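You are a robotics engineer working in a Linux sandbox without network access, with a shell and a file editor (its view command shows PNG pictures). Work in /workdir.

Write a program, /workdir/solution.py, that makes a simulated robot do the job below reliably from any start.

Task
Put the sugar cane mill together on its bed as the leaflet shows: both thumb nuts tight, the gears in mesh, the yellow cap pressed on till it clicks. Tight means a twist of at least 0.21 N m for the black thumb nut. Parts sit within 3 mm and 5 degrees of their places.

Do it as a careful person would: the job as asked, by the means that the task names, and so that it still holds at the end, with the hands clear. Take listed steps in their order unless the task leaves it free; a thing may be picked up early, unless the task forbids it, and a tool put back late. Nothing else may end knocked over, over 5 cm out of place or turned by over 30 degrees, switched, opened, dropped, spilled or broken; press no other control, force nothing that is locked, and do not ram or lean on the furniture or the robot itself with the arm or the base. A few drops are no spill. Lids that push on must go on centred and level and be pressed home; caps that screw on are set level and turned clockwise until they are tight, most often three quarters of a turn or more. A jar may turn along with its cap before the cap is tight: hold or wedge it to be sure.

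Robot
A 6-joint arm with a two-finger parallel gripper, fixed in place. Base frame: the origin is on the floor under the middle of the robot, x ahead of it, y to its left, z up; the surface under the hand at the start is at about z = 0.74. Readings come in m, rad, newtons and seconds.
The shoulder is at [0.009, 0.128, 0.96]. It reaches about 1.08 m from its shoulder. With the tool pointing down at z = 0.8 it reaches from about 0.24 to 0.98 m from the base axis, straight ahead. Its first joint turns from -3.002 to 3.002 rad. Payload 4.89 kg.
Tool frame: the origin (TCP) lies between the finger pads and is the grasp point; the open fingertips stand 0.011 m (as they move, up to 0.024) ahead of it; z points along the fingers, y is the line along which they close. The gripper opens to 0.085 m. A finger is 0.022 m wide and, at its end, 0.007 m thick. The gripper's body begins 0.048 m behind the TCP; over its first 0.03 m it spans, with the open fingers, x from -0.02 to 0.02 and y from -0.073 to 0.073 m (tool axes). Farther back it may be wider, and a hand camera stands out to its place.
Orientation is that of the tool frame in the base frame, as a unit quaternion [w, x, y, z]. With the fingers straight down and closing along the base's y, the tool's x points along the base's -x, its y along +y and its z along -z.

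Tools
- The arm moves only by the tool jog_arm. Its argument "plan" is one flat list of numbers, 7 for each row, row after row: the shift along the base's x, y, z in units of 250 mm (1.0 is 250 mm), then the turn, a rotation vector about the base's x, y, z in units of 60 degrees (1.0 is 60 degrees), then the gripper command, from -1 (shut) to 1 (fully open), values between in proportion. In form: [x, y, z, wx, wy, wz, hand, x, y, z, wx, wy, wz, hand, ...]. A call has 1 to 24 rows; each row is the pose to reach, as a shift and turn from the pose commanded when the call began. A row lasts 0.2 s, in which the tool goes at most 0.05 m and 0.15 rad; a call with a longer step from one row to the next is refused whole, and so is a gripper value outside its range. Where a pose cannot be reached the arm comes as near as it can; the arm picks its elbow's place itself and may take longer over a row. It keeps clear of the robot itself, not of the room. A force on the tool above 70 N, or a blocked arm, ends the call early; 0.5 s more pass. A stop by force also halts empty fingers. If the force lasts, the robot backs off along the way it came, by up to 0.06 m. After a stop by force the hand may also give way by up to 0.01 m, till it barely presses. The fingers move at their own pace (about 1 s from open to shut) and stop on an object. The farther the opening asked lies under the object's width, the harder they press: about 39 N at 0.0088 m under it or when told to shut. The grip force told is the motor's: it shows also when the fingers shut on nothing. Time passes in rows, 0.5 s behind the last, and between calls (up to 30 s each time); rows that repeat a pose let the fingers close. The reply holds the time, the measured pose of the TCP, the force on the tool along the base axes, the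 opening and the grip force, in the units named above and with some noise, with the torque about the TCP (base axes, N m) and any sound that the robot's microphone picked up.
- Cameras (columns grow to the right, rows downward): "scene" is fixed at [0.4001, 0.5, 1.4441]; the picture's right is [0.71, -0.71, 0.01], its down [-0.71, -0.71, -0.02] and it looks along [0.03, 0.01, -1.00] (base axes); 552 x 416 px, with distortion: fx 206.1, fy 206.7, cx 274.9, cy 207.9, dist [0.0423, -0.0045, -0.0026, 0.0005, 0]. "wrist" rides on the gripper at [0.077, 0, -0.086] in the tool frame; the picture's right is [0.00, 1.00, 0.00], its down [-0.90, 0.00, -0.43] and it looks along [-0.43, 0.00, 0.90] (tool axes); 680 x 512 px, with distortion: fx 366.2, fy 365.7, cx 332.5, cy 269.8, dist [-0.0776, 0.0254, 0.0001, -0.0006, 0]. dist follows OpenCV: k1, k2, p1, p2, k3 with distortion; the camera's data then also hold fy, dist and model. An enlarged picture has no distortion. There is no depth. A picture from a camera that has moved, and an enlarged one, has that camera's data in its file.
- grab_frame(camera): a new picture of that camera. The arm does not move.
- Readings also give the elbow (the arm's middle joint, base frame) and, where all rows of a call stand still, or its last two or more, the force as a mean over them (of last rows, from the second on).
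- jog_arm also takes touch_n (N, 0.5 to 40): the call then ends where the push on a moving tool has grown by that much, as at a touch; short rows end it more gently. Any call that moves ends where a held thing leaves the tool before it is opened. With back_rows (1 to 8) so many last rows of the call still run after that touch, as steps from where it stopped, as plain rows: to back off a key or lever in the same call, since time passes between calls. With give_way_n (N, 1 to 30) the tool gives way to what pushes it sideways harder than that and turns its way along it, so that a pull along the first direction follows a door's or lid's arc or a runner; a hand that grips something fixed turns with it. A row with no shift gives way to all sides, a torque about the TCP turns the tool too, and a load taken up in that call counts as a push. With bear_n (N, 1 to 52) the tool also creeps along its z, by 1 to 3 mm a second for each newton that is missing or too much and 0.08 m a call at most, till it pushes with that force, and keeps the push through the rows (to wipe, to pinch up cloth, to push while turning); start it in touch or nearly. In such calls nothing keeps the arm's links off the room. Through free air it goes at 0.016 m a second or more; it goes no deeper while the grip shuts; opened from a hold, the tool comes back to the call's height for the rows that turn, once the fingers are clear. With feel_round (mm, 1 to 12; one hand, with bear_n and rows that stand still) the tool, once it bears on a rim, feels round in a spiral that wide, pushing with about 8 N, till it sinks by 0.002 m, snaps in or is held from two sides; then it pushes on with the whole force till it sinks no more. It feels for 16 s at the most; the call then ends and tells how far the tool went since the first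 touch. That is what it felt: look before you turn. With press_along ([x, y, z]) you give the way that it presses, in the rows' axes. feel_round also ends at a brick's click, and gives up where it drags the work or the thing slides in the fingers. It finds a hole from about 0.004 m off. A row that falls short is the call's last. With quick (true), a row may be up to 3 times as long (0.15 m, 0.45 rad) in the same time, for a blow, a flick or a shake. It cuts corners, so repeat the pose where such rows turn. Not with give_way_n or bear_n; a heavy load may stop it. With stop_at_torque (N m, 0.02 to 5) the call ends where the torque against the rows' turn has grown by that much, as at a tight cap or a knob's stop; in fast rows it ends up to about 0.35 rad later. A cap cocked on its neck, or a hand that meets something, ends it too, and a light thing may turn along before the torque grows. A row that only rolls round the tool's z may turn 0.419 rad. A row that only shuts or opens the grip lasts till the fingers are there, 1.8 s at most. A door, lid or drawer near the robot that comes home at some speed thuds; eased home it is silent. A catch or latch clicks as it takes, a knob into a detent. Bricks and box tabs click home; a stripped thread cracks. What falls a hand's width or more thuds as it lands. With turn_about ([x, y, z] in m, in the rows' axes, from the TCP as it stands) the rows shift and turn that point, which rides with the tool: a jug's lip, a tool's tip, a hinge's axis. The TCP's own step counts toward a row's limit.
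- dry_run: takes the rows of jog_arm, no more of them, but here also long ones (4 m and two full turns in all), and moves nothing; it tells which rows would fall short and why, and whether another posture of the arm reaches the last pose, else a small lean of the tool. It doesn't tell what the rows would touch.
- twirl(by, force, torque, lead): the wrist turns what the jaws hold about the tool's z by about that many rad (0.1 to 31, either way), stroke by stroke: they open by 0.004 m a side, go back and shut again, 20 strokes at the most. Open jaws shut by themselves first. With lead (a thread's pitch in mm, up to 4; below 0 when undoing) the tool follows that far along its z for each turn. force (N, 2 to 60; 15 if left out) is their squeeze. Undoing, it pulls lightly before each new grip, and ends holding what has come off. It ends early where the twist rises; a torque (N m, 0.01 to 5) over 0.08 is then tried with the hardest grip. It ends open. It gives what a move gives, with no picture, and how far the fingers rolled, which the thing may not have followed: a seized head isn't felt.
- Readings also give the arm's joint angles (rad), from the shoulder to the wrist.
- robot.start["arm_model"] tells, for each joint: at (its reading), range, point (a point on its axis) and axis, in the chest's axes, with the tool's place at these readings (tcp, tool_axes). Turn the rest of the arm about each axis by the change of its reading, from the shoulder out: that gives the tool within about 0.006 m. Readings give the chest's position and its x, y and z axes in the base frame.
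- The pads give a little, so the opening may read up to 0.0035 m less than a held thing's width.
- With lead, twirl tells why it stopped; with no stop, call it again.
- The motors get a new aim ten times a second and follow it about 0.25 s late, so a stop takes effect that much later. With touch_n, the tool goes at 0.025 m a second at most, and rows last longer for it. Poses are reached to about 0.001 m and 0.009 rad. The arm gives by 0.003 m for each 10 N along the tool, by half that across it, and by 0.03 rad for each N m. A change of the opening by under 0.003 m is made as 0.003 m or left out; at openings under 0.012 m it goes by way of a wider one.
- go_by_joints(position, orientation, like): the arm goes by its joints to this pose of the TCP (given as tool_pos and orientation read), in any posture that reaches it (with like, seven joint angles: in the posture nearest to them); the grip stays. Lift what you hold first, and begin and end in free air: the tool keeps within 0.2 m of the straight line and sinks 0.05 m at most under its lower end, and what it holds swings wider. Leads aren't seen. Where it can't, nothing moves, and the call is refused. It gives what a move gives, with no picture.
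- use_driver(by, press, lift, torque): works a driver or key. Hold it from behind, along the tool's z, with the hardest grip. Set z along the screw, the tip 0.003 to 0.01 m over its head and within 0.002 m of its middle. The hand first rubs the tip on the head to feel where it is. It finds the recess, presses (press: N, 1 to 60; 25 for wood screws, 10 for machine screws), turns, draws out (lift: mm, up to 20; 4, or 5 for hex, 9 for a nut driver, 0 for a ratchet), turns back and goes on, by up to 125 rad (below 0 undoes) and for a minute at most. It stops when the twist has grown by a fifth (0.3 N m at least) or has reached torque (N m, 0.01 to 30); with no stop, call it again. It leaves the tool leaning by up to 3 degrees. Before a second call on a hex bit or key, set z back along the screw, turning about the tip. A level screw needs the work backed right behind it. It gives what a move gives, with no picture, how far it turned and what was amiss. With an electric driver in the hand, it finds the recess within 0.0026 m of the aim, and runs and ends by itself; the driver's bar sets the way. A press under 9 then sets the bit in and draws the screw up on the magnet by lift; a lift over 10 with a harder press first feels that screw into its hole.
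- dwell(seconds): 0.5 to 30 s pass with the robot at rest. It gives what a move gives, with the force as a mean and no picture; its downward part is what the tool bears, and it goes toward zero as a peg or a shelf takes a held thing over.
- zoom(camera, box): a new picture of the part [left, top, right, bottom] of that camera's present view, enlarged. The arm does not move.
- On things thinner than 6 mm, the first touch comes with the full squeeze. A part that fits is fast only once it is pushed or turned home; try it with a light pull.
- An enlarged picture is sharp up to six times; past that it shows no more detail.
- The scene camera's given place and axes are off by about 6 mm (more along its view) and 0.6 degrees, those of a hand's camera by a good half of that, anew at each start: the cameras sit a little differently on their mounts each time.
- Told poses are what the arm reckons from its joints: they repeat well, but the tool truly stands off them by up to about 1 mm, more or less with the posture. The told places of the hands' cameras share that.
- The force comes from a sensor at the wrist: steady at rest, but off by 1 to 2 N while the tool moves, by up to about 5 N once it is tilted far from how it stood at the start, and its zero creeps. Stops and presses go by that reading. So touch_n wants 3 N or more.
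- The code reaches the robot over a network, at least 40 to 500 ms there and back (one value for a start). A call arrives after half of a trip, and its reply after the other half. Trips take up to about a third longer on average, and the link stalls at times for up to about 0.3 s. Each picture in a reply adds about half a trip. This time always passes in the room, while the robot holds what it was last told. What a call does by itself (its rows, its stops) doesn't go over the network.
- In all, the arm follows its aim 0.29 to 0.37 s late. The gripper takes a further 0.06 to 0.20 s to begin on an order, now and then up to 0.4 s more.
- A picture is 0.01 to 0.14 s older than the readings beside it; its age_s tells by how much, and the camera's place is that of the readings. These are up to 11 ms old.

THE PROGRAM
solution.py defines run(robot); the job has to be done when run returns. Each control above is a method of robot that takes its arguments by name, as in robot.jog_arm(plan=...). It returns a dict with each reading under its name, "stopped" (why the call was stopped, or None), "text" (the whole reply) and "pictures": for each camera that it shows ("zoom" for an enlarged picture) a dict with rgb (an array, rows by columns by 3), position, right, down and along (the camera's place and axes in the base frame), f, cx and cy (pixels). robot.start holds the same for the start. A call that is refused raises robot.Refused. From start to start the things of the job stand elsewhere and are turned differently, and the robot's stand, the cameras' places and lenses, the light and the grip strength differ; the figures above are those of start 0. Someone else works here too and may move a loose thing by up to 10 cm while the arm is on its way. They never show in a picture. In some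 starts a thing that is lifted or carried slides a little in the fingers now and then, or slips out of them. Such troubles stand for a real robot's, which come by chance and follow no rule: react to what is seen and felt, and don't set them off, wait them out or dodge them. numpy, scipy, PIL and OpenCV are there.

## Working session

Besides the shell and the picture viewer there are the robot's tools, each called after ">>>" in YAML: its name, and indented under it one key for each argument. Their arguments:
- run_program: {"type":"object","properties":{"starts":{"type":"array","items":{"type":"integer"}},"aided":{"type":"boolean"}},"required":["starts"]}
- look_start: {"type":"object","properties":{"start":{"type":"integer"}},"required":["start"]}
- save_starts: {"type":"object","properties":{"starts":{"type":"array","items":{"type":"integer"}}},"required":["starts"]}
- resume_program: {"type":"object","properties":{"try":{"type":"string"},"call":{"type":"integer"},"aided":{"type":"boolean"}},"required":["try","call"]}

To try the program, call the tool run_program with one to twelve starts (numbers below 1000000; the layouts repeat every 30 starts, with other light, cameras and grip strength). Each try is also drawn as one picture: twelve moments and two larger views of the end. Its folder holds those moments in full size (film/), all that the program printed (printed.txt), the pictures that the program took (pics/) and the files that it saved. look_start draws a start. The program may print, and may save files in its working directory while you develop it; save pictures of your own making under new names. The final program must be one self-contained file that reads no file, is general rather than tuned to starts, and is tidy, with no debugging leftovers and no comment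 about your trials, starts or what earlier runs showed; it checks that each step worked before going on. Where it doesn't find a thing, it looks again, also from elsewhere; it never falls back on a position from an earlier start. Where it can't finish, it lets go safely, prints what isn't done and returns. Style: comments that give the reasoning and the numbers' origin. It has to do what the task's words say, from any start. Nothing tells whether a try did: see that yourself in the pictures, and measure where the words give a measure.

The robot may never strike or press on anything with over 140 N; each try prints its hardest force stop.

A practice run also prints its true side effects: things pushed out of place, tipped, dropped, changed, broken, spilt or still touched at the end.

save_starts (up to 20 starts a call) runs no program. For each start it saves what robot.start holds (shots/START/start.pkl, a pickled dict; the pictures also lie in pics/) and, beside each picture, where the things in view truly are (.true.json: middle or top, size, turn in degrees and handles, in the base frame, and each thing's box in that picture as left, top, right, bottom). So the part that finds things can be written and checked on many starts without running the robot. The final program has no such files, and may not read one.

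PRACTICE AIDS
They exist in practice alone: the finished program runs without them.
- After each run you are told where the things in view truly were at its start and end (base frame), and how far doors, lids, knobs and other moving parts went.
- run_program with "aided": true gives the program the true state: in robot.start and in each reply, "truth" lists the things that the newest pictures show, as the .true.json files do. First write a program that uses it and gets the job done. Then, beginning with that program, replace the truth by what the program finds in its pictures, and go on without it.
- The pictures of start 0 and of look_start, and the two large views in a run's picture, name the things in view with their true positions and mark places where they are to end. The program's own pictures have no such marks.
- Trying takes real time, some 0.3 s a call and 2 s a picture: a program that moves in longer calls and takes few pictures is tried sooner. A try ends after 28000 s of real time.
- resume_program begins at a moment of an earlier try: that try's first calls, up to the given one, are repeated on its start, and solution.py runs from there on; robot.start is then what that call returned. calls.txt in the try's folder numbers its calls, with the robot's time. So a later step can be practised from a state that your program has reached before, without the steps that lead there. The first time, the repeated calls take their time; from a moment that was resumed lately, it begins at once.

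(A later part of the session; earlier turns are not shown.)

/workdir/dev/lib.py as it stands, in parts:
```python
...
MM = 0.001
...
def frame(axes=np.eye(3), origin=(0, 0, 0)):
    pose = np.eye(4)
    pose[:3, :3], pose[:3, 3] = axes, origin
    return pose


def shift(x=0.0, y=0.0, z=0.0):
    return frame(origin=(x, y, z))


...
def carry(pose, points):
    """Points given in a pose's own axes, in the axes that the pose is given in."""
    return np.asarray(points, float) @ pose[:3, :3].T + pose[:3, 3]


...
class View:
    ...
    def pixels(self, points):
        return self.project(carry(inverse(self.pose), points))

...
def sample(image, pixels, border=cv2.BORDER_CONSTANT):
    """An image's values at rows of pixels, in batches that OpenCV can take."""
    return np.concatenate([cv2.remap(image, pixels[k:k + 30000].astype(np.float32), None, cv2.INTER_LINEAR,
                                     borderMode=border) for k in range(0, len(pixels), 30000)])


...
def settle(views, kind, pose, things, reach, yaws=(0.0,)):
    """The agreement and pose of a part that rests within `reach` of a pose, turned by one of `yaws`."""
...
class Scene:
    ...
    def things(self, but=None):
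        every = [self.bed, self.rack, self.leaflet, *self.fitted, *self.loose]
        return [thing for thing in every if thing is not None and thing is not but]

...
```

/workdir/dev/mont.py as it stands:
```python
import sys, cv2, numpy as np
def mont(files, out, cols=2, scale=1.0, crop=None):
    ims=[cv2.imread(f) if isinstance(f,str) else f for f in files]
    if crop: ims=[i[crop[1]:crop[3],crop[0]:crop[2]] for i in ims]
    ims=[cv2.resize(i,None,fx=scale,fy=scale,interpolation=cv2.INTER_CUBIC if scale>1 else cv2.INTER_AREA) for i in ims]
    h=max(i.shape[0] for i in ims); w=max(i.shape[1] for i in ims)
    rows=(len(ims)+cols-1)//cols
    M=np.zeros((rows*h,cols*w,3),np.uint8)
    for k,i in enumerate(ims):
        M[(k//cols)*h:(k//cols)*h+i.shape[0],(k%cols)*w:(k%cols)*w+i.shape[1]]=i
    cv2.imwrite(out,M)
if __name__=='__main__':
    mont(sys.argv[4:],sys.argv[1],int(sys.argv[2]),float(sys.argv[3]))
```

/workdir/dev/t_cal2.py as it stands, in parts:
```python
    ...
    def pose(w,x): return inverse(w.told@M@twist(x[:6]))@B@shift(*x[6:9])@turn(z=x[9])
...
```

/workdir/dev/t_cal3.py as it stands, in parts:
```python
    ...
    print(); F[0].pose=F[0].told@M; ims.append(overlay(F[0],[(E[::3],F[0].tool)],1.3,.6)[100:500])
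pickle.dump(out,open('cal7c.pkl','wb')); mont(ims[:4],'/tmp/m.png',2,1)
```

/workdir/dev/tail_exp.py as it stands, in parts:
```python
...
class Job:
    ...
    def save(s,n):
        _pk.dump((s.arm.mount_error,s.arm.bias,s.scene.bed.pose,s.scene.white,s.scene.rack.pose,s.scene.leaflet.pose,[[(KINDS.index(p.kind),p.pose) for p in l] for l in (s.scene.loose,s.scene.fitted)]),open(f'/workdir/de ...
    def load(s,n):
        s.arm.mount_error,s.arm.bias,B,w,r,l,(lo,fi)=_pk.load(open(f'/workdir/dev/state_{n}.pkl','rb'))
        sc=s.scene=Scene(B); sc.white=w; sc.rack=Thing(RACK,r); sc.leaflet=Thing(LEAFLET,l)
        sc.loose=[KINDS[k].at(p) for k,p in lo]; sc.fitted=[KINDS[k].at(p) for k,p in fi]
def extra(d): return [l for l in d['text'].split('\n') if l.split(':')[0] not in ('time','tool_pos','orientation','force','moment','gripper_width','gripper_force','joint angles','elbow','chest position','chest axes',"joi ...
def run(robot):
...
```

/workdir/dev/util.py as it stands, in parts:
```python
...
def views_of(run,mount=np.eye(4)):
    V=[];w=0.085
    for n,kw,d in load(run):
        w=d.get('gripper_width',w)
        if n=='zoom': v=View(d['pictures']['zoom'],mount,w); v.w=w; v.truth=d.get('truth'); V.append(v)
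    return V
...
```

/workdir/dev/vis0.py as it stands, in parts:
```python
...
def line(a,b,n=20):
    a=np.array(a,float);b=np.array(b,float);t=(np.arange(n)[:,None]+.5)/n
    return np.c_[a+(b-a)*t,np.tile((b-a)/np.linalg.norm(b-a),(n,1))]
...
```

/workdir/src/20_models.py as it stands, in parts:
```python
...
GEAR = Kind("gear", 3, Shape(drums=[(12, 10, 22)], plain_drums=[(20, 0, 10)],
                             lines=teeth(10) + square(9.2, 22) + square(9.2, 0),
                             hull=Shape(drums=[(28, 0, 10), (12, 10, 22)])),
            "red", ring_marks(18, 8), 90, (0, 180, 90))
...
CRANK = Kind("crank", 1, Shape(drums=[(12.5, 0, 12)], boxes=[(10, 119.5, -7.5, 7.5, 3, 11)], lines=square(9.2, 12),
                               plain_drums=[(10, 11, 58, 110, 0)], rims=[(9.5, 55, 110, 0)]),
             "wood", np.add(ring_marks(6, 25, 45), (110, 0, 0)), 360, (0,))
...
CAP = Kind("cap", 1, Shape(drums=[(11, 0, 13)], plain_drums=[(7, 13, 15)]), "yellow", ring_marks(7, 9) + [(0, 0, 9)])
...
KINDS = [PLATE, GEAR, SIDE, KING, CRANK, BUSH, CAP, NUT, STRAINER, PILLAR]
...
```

View /workdir/runs/010_start2/film.png

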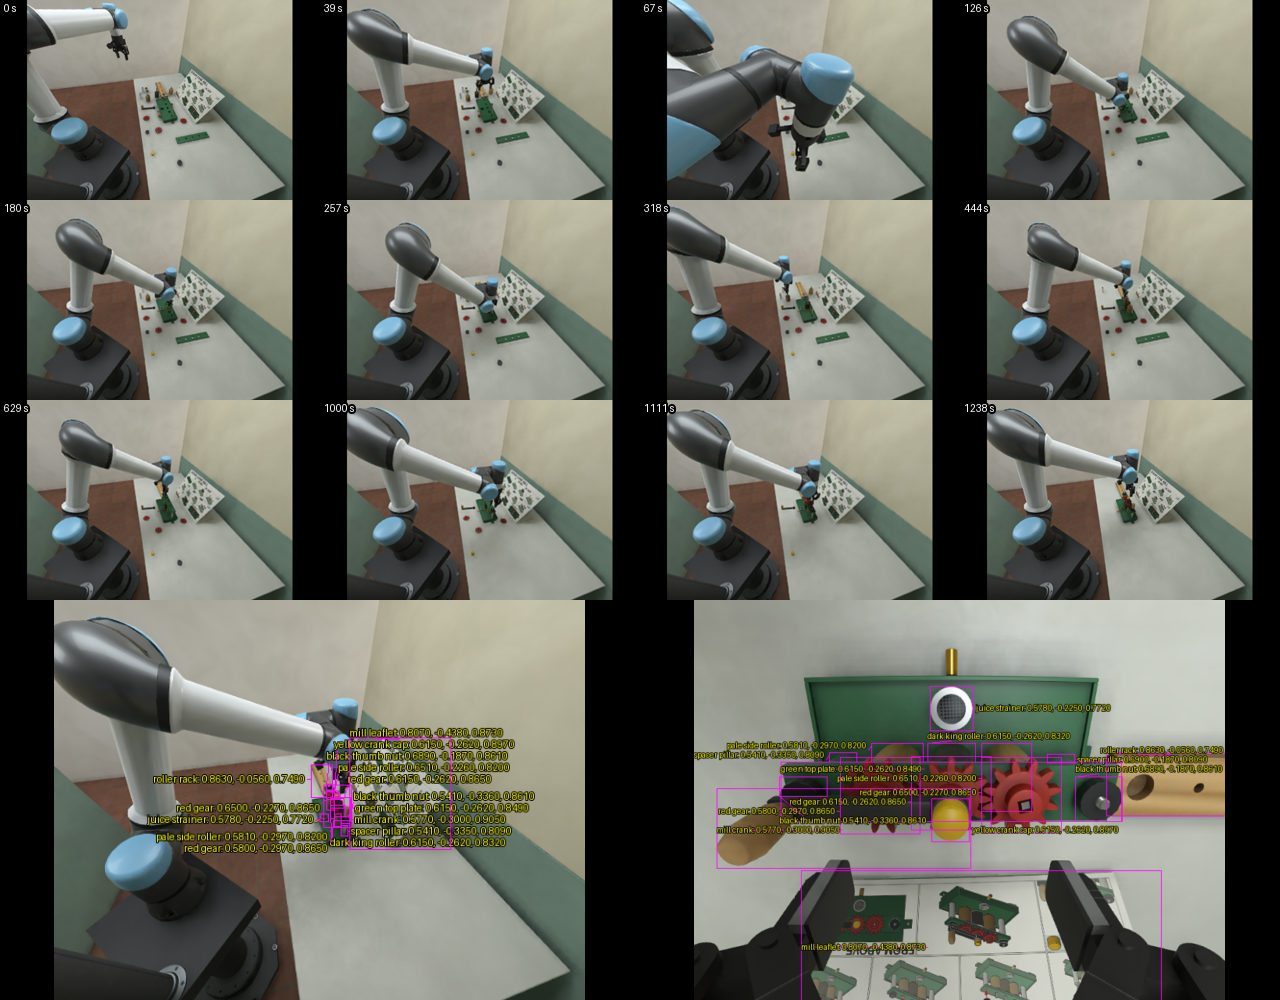

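```bash
cd /workdir
cp dev/state_*.pkl /tmp/; cd dev; cat > /tmp/a.py <<'E'
import sys; sys.path.insert(0,'/workdir/dev')
from util import *
V=views_of('/workdir/runs/010_start2'); print(len(V))
g=lambda i:cv2.putText((255*(V[i].rgb[...,::-1]/255.)**.7).astype(np.uint8).copy(),str(i),(10,60),0,2,(255,0,255),3)
n=len(V); mont([g(i) for i in (n-15,n-14,n-7,n-6,n-5,n-4,n-3,n-2,n-1)],'/tmp/m.png',3,0.92)
L=load('/workdir/runs/010_start2',False)
for i,(nm,kw,d) in enumerate(L):
    if nm=='dwell': print(i,d['gripper_width'],d['mean force'],d['moment'],end=' | ')
    if nm=='twirl' and 'twist' in d['text']: print(d['text'])
E
python3 /tmp/a.py
```

```text
78
44 0.038 [0.2, -0.21, -0.19] [0.01, 0.01, 0.0] | 46 0.038 [0.0, 0.52, 0.58] [-0.04, -0.04, -0.01] | 61 0.0279 [-0.04, 0.33, -0.15] [-0.09, -0.05, -0.01] | 63 0.0279 [0.12, -0.04, 0.17] [0.0, -0.02, -0.01] | 65 0.0279 [-0.94, 0.63, 3.57] [-0.06, 0.02, -0.01] | 80 0.0272 [-0.14, 0.58, 0.15] [-0.07, 0.03, -0.02] | 82 0.0272 [-0.36, 0.15, 0.13] [-0.02, -0.05, -0.01] | 98 0.0276 [0.15, 0.08, -0.1] [0.01, 0.0, 0.0] | 100 0.0276 [0.26, 0.38, 0.56] [-0.09, 0.03, 0.0] | 116 0.0084 [0.12, 0.3, -1.82] [-0.05, 0.06, 0.0] | 118 0.0084 [0.41, 0.26, -1.25] [-0.03, 0.05, 0.01] | 134 0.0084 [0.15, 0.06, -1.91] [-0.04, 0.0, 0.0] | 136 0.0084 [0.17, 0.27, -0.18] [-0.05, 0.03, 0.01] | 152 0.0084 [0.06, 0.35, -1.48] [-0.07, 0.01, 0.01] | 154 0.0084 [0.05, 0.4, -0.78] [-0.06, 0.03, 0.01] | 170 0.0217 [0.04, 0.22, -0.03] [-0.06, 0.02, 0.0] | 172 0.0217 [-0.36, 0.25, 0.39] [-0.06, -0.04, 0.01] | 174 0.0217 [-0.34, 0.36, -0.25] [-0.03, -0.08, 0.0] | 178 0.0217 [-1.06, 0.63, 3.49] [-0.06, -0.04, 0.0] | 193 0.022 [0.26, 0.25, -0.04] [-0.05, 0.06, 0.0] | 195 0.022 [-0.41, 0.05, 0.81] [-0.02, -0.05, 0.0] | 197 0.022 [-0.33, -0.13, 0.78] [0.0, -0.05,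 0.0] | 199 0.022 [-0.15, -0.13, 0.67] [-0.01, -0.04, 0.01] | 201 0.022 [0.25, -0.4, 0.66] [-0.09, -0.05, 0.01] | 204 0.022 [0.12, 0.25, 0.27] [-0.06, 0.06, 0.0] | 220 0.0441 [-0.46, 0.36, -2.45] [-0.06, -0.05, 0.0] | 223 0.0441 [-0.09, 0.28, -2.51] [-0.01, 0.02, -0.01] | 238 0.03 [0.15, 0.5, 0.05] [-0.1, 0.0, -0.02] | 240 0.03 [-0.54, 0.78, 0.88] [-0.13, -0.1, 0.0] | time: 778.0
tool_pos: [0.6891, -0.1873, 0.8827]
orientation: [0.012, 0.18, 0.984, 0.0]
force: [-0.4, 0.7, -0.2]
mean force: [-0.27, 0.76, -0.43]
moment: [-0.13, -0.05, -0.02]
gripper_width: 0.0452
gripper_force: 0.1
joint angles: [-0.497, 0.504, 0.0, 1.63, 2.159, 1.566, -0.134]
elbow: [0.2439, -0.0921, 1.3321]
chest position: [-0.0, -0.0001, 0.96]
chest axes: [[1.0, 0.0, 0.0], [0.0, 1.0, 0.0], [0.0, 0.0, 1.0]]
fingers rolled: 7.767
strokes: 5
stopped: the twist at the wrist rose to the torque asked for
263 0.03 [0.02, 0.81, -0.37] [-0.13, 0.01, 0.0] | 265 0.03 [-0.19, 0.63, 0.24] [-0.09, -0.05, 0.01] | time: 995.6
tool_pos: [0.541, -0.3357, 0.8817]
orientation: [-0.009, 0.187, 0.982, -0.003]
force: [-0.2, 0.3, -0.2]
mean force: [-0.05, 0.63, -0.17]
moment: [-0.04, -0.02, 0.02]
gripper_width: 0.0445
gripper_force: 0.1
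joint angles: [-0.834, 0.379, 0.0, 1.82, 2.189, 1.587, -0.457]
elbow: [0.1711, -0.1109, 1.355]
chest position: [-0.0, -0.0001, 0.96]
chest axes: [[1.0, 0.0, 0.0], [0.0, 1.0, 0.0], [0.0, 0.0, 1.0]]
fingers rolled: 7.138
strokes: 5
stopped: the twist at the wrist rose to the torque asked for
288 0.0239 [-0.21, 0.48, -1.52] [-0.06, -0.02, 0.02] | 291 0.0239 [-0.37, 0.68, -0.28] [-0.03, -0.06, 0.02] | 306 0.0232 [-0.44, 0.65, -1.96] [-0.03, -0.05, 0.0] | 308 0.0232 [-0.03, 0.44, 0.03] [0.0, -0.01, 0.01] | 323 0.0239 [-0.41, 1.3, -1.16] [-0.19, -0.03, 0.01] | 325 0.0239 [-0.58, 0.73, 0.01] [-0.14, -0.06, -0.01] | 341 0.016 [-0.34, 1.01, -1.55] [-0.09, -0.1, 0.01] | 343 0.016 [-0.17, 0.89, 0.65] [-0.12, -0.03, 0.02] | 358 0.0217 [-0.53, 0.8, -0.49] [-0.15, -0.06, 0.0] | 360 0.0217 [-0.43, 0.79, 0.09] [-0.1, -0.07, 0.02] | 361 0.0217 [-0.43, 0.81, 0.09] [-0.11, -0.01, 0.01] | 
```

View /tmp/m.png

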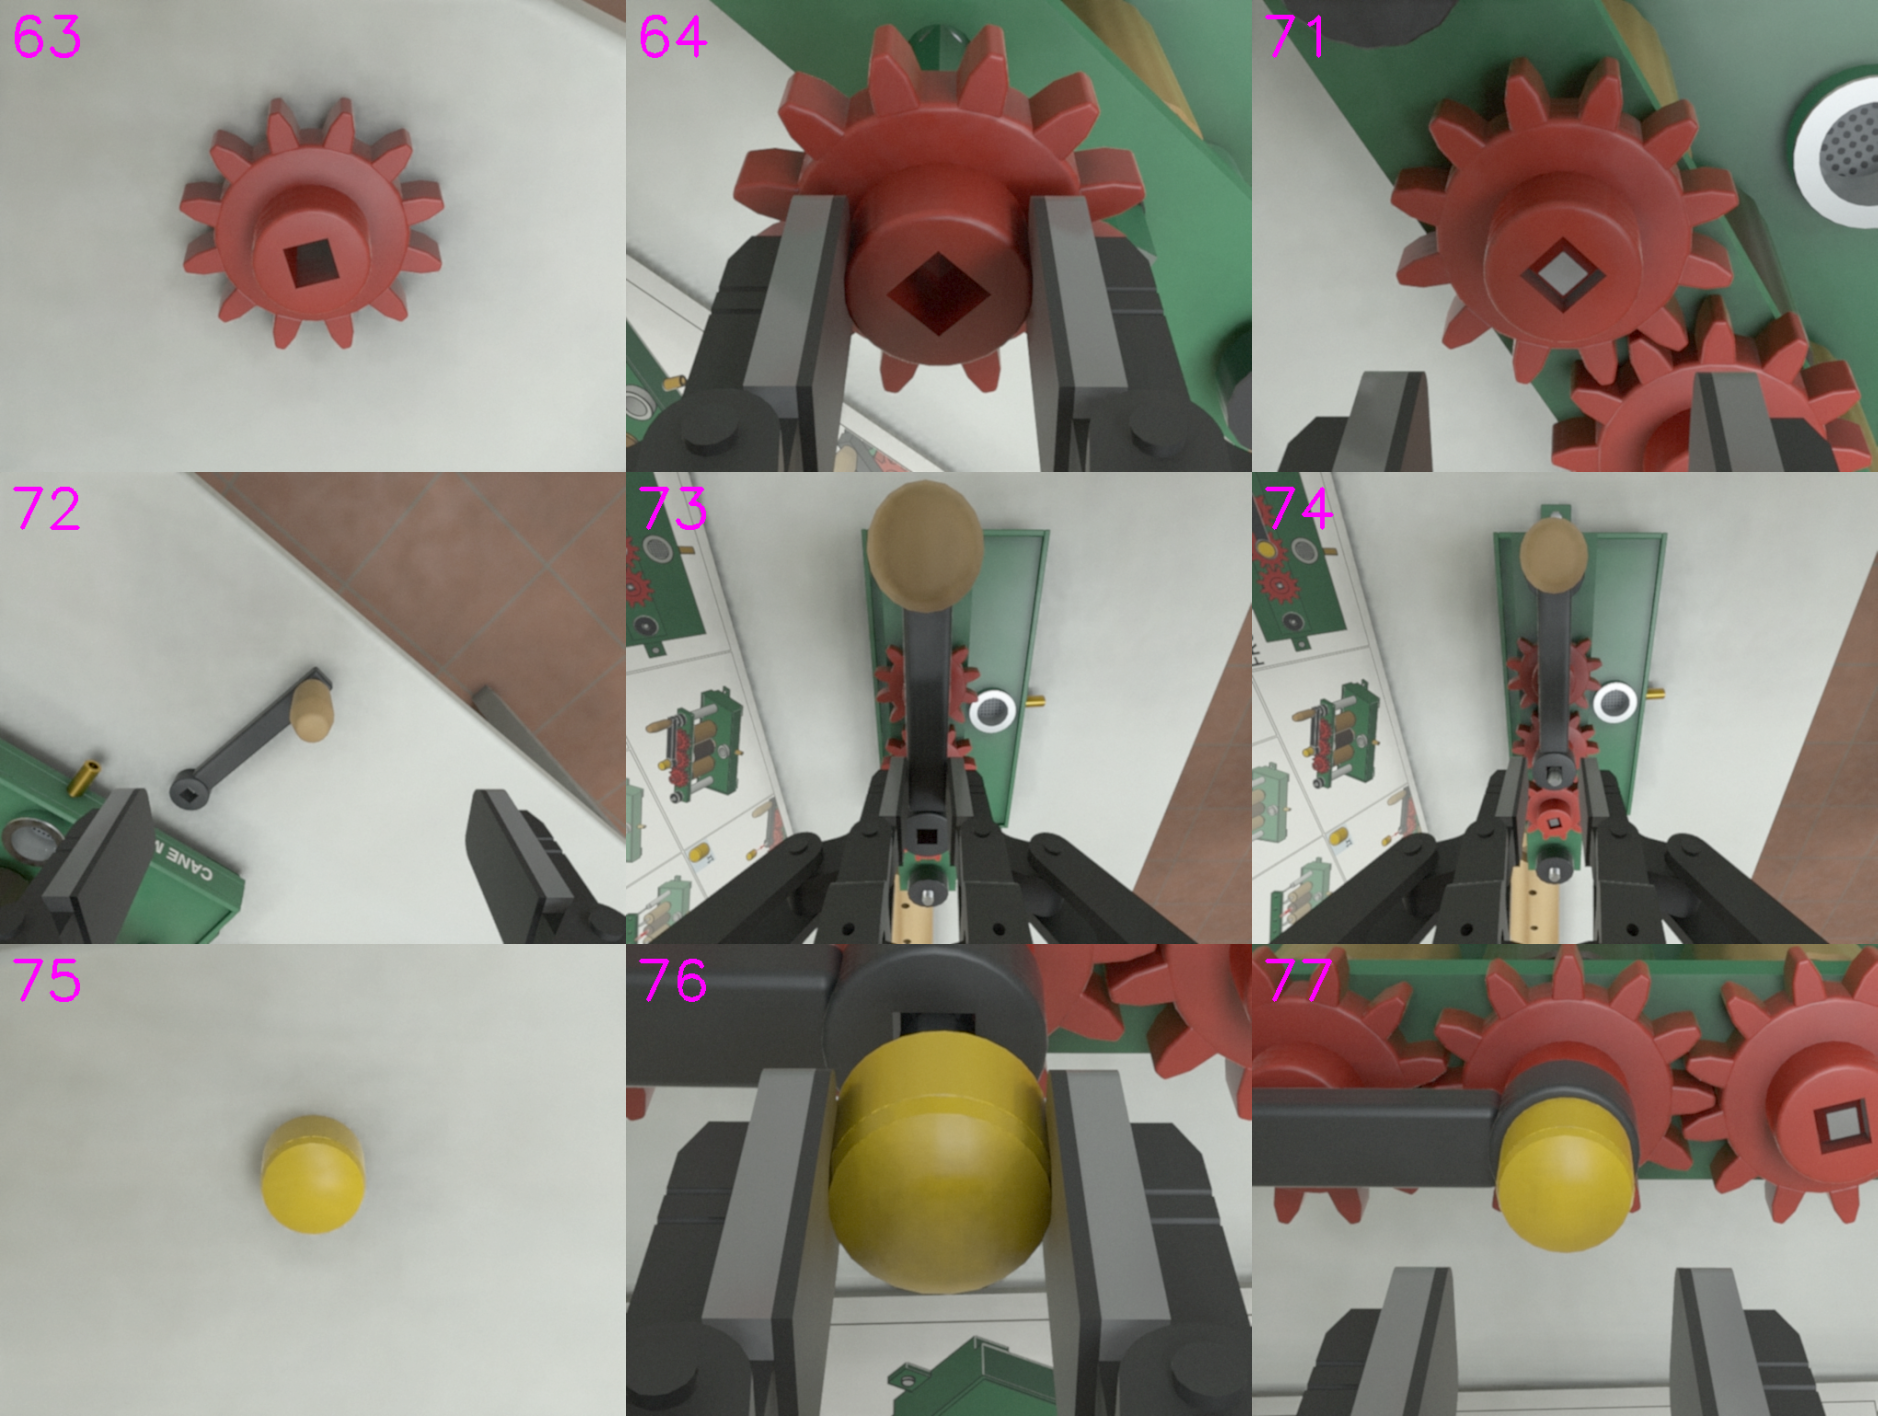

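```bash
cd /workdir; grep -E "^[0-9]+ |in hand|after|square|FEEL|feel" runs/010_start2/printed.txt | head -62 | cut -c1-150; cd dev; cat > /tmp/a.py <<'E'
import sys; sys.path.insert(0,'/workdir/dev')
from util import *
M,bias,B,w,r,l,(lo,fi)=pickle.load(open('/workdir/dev/state_12.pkl','rb'))
V=views_of('/workdir/runs/010_start2',M)
def plane(v,T,u0,u1,v0,v1,k,step=2):
    U,W=np.meshgrid(np.arange(u0,u1,1/k),np.arange(v1,v0,-1/k))
    im=sample(v.rgb,v.pixels(carry(T,np.stack([U,W,U*0],-1)*MM)))[...,::-1]
    im=(255*(im/255)**0.6).astype(np.uint8).copy(); g=im.copy()
    for u in range(-300,300,step):
        cv2.line(g,(int((u-u0)*k),0),(int((u-u0)*k),3000),(255,0,0),1); cv2.line(g,(0,int((v1-u)*k)),(3000,int((v1-u)*k)),(255,0,0),1)
    im=cv2.addWeighted(im,.8,g,.2,0)
    for u in range(-300,300,5*step):
        cv2.putText(im,str(u),(int((u-u0)*k),12),0,.5,(200,0,0)); cv2.putText(im,str(u),(0,int((v1-u)*k)),0,.5,(200,0,0))
    return im
def side(v,p,*a,**k):
    d=v.pose[:2,3]-p[:2]; d/=np.linalg.norm(d)
    return plane(v,frame(np.array([[-d[1],d[0],0],[0,0,1],[d[0],d[1],0]]).T,p),*a,**k)
P=lambda K,v:max((settle([v],K,p,[],.003) for k,p in lo if KINDS[k] is K),key=lambda x:x[0])[1]
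g=P(GEAR,V[63]); c=P(CAP,V[75]); cr=P(CRANK,V[72])
mont([plane(V[63],g@shift(z=.01),-30,30,-30,30,11),side(V[75],c[:3,3],-16,16,-25,35,11),side(V[72],carry(cr,[.11,0,0]),-20,20,-20,90,6),plane(V[72],cr@shift(z=.011),-20,130,-20,20,4.4)],'/tmp/m.png',3,.95)
E
python3 /tmp/a.py
```

```text
1 strainer 84.7
  in hand 0.84 [ 0.02  0.2   0.35  0.2  -0.38 -0.  ] tool [ 0.27  0.19 -0.27]
  feel True 0.15 [-0.2   0.73  0.77] 0
  after 0.93 [-0.1  -0.26 -0.55 -0.24 -0.37  0.26]
2 bush 144.5
  in hand 0.87 [ 0.42 -0.26 -0.5  -1.03 -1.13 -0.01] tool [-0.31  0.    0.38]
  feel True 10.24 [ 0.16 -0.37  0.32] 0
  feel False 0.14 [-0.9   0.3   3.72] 0
  after 0.91 [ 0.46 -0.45 -0.47 -0.24 -0.49  0.25]
3 bush 182.6
  in hand 0.87 [ 0.77 -0.62 -0.27 -1.07 -1.13 -0.01] tool [-0.73 -0.04  0.45]
  feel True -0.14 [-0.22 -0.43 -0.02] 0
  after 0.91 [ 0.27 -0.47 -0.37 -0.33 -0.2  -0.59]
4 bush 218.7
  in hand 0.88 [ 0.57 -0.71 -0.15 -1.   -1.08 -0.01] tool [-0.85  0.03  0.32]
  feel True -0.14 [0.11 0.3  0.66] 0
  after 0.91 [-0.37 -0.31 -0.49 -0.38 -0.26 -0.09]
5 king roller 263.9
   square 0.54
  in hand 0.6 [ 0.78  0.15  0.44  0.21  0.01 -0.96] tool [ 1.1  -0.25 -0.36]
  feel True 0.28 [ 0.29 -0.04  0.57] 0
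  after 0.75 [ 0.39  0.56 -0.08 -0.05 -0.11 -0.53]
6 side roller 305.7
   square 0.7
  in hand 0.66 [ 0.52  0.6   1.38  0.32  0.2  -0.32] tool [ 0.37 -0.29 -1.26]
  feel True 0.19 [0.02 0.21 1.73] 0
  after 0.8 [ 0.4  -0.47  0.69 -0.07 -0.07  0.25]
7 side roller 346.9
   square 0.7
  in hand 0.63 [-0.77  0.7   1.37  0.05  0.22  2.58] tool [ 0.79 -0.26 -1.15]
  feel True 0.39 [-0.01  0.05  0.7 ] 0
  after 0.79 [ 1.07  1.82  1.2   0.49 -0.08  0.05]
8 pillar 392.2
  in hand 0.79 [-1.31  1.05  1.64  0.1   0.39  0.  ] tool [ 1.79 -0.09 -1.4 ]
  feel True 79.87 [-0.4   0.03  0.42] 0
  feel True 79.77 [-0.38  0.14 -0.22] 0
  feel False 0.07 [-1.1   0.41  3.52] 0
  after 0.74 [ 0.07  0.57  0.74 -0.1  -0.25  0.06]
9 pillar 455.1
  in hand 0.81 [-0.34 -0.46  0.41 -0.48  0.02 -0.  ] tool [ 0.08 -0.47 -0.4 ]
  feel True 80.01 [-0.67 -0.2   0.85] 0
  feel True 80.01 [-0.59 -0.38  0.82] 0
  feel True 79.91 [-0.41 -0.38  0.71] 0
  feel True 79.91 [-0.01 -0.65  0.7 ] 0
  FEEL None [] -0.16409864113342554 [-0.74  1.58 -0.16  0.82  1.2   0.11]
  feel True -0.16 [-0.14  0.    0.31]
  after 0.73 [ 0.01  0.77  0.69 -0.08 -0.34  0.  ]
10 top plate 520.9
  in hand 0.66 [-0.33 -0.17 -0.   -0.    0.21  0.01] tool [ 0.11 -0.   -0.02]
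  feel True -0.1 [ 0.37 -0.08 -0.06] 0
  after 0.68 [ 0.42  0.34  0.39  0.17 -0.28  0.02]
11 thumb nut 567.4
  in hand 0.67 [-0.57  0.23  0.27 -0.5   0.06 -0.  ] tool [ 0.6   0.03 -0.06]
  feel True 7.54 [-0.69  0.28  0.83] 0
  after 0.76 [ 0.03  0.43 -0.53  0.08 -0.85  0.25]
12 thumb nut 786.6
  in hand 0.7 [-0.21  0.49  0.21 -0.11 -0.46  0.  ] tool [ 0.78  0.1  -0.14]
  feel True 7.68 [-0.21 -0.18  0.61] 0
  after 0.75 [-0.42  0.1   0.98  0.05  0.45  0.42]
13 gear 1003.7
  in hand 0.74 [ 0.21  0.27  0.18  0.01 -0.3  -0.04] tool [0.47 0.08 0.19]
  feel True 0.32 [-0.16  0.2   1.24] 0
```

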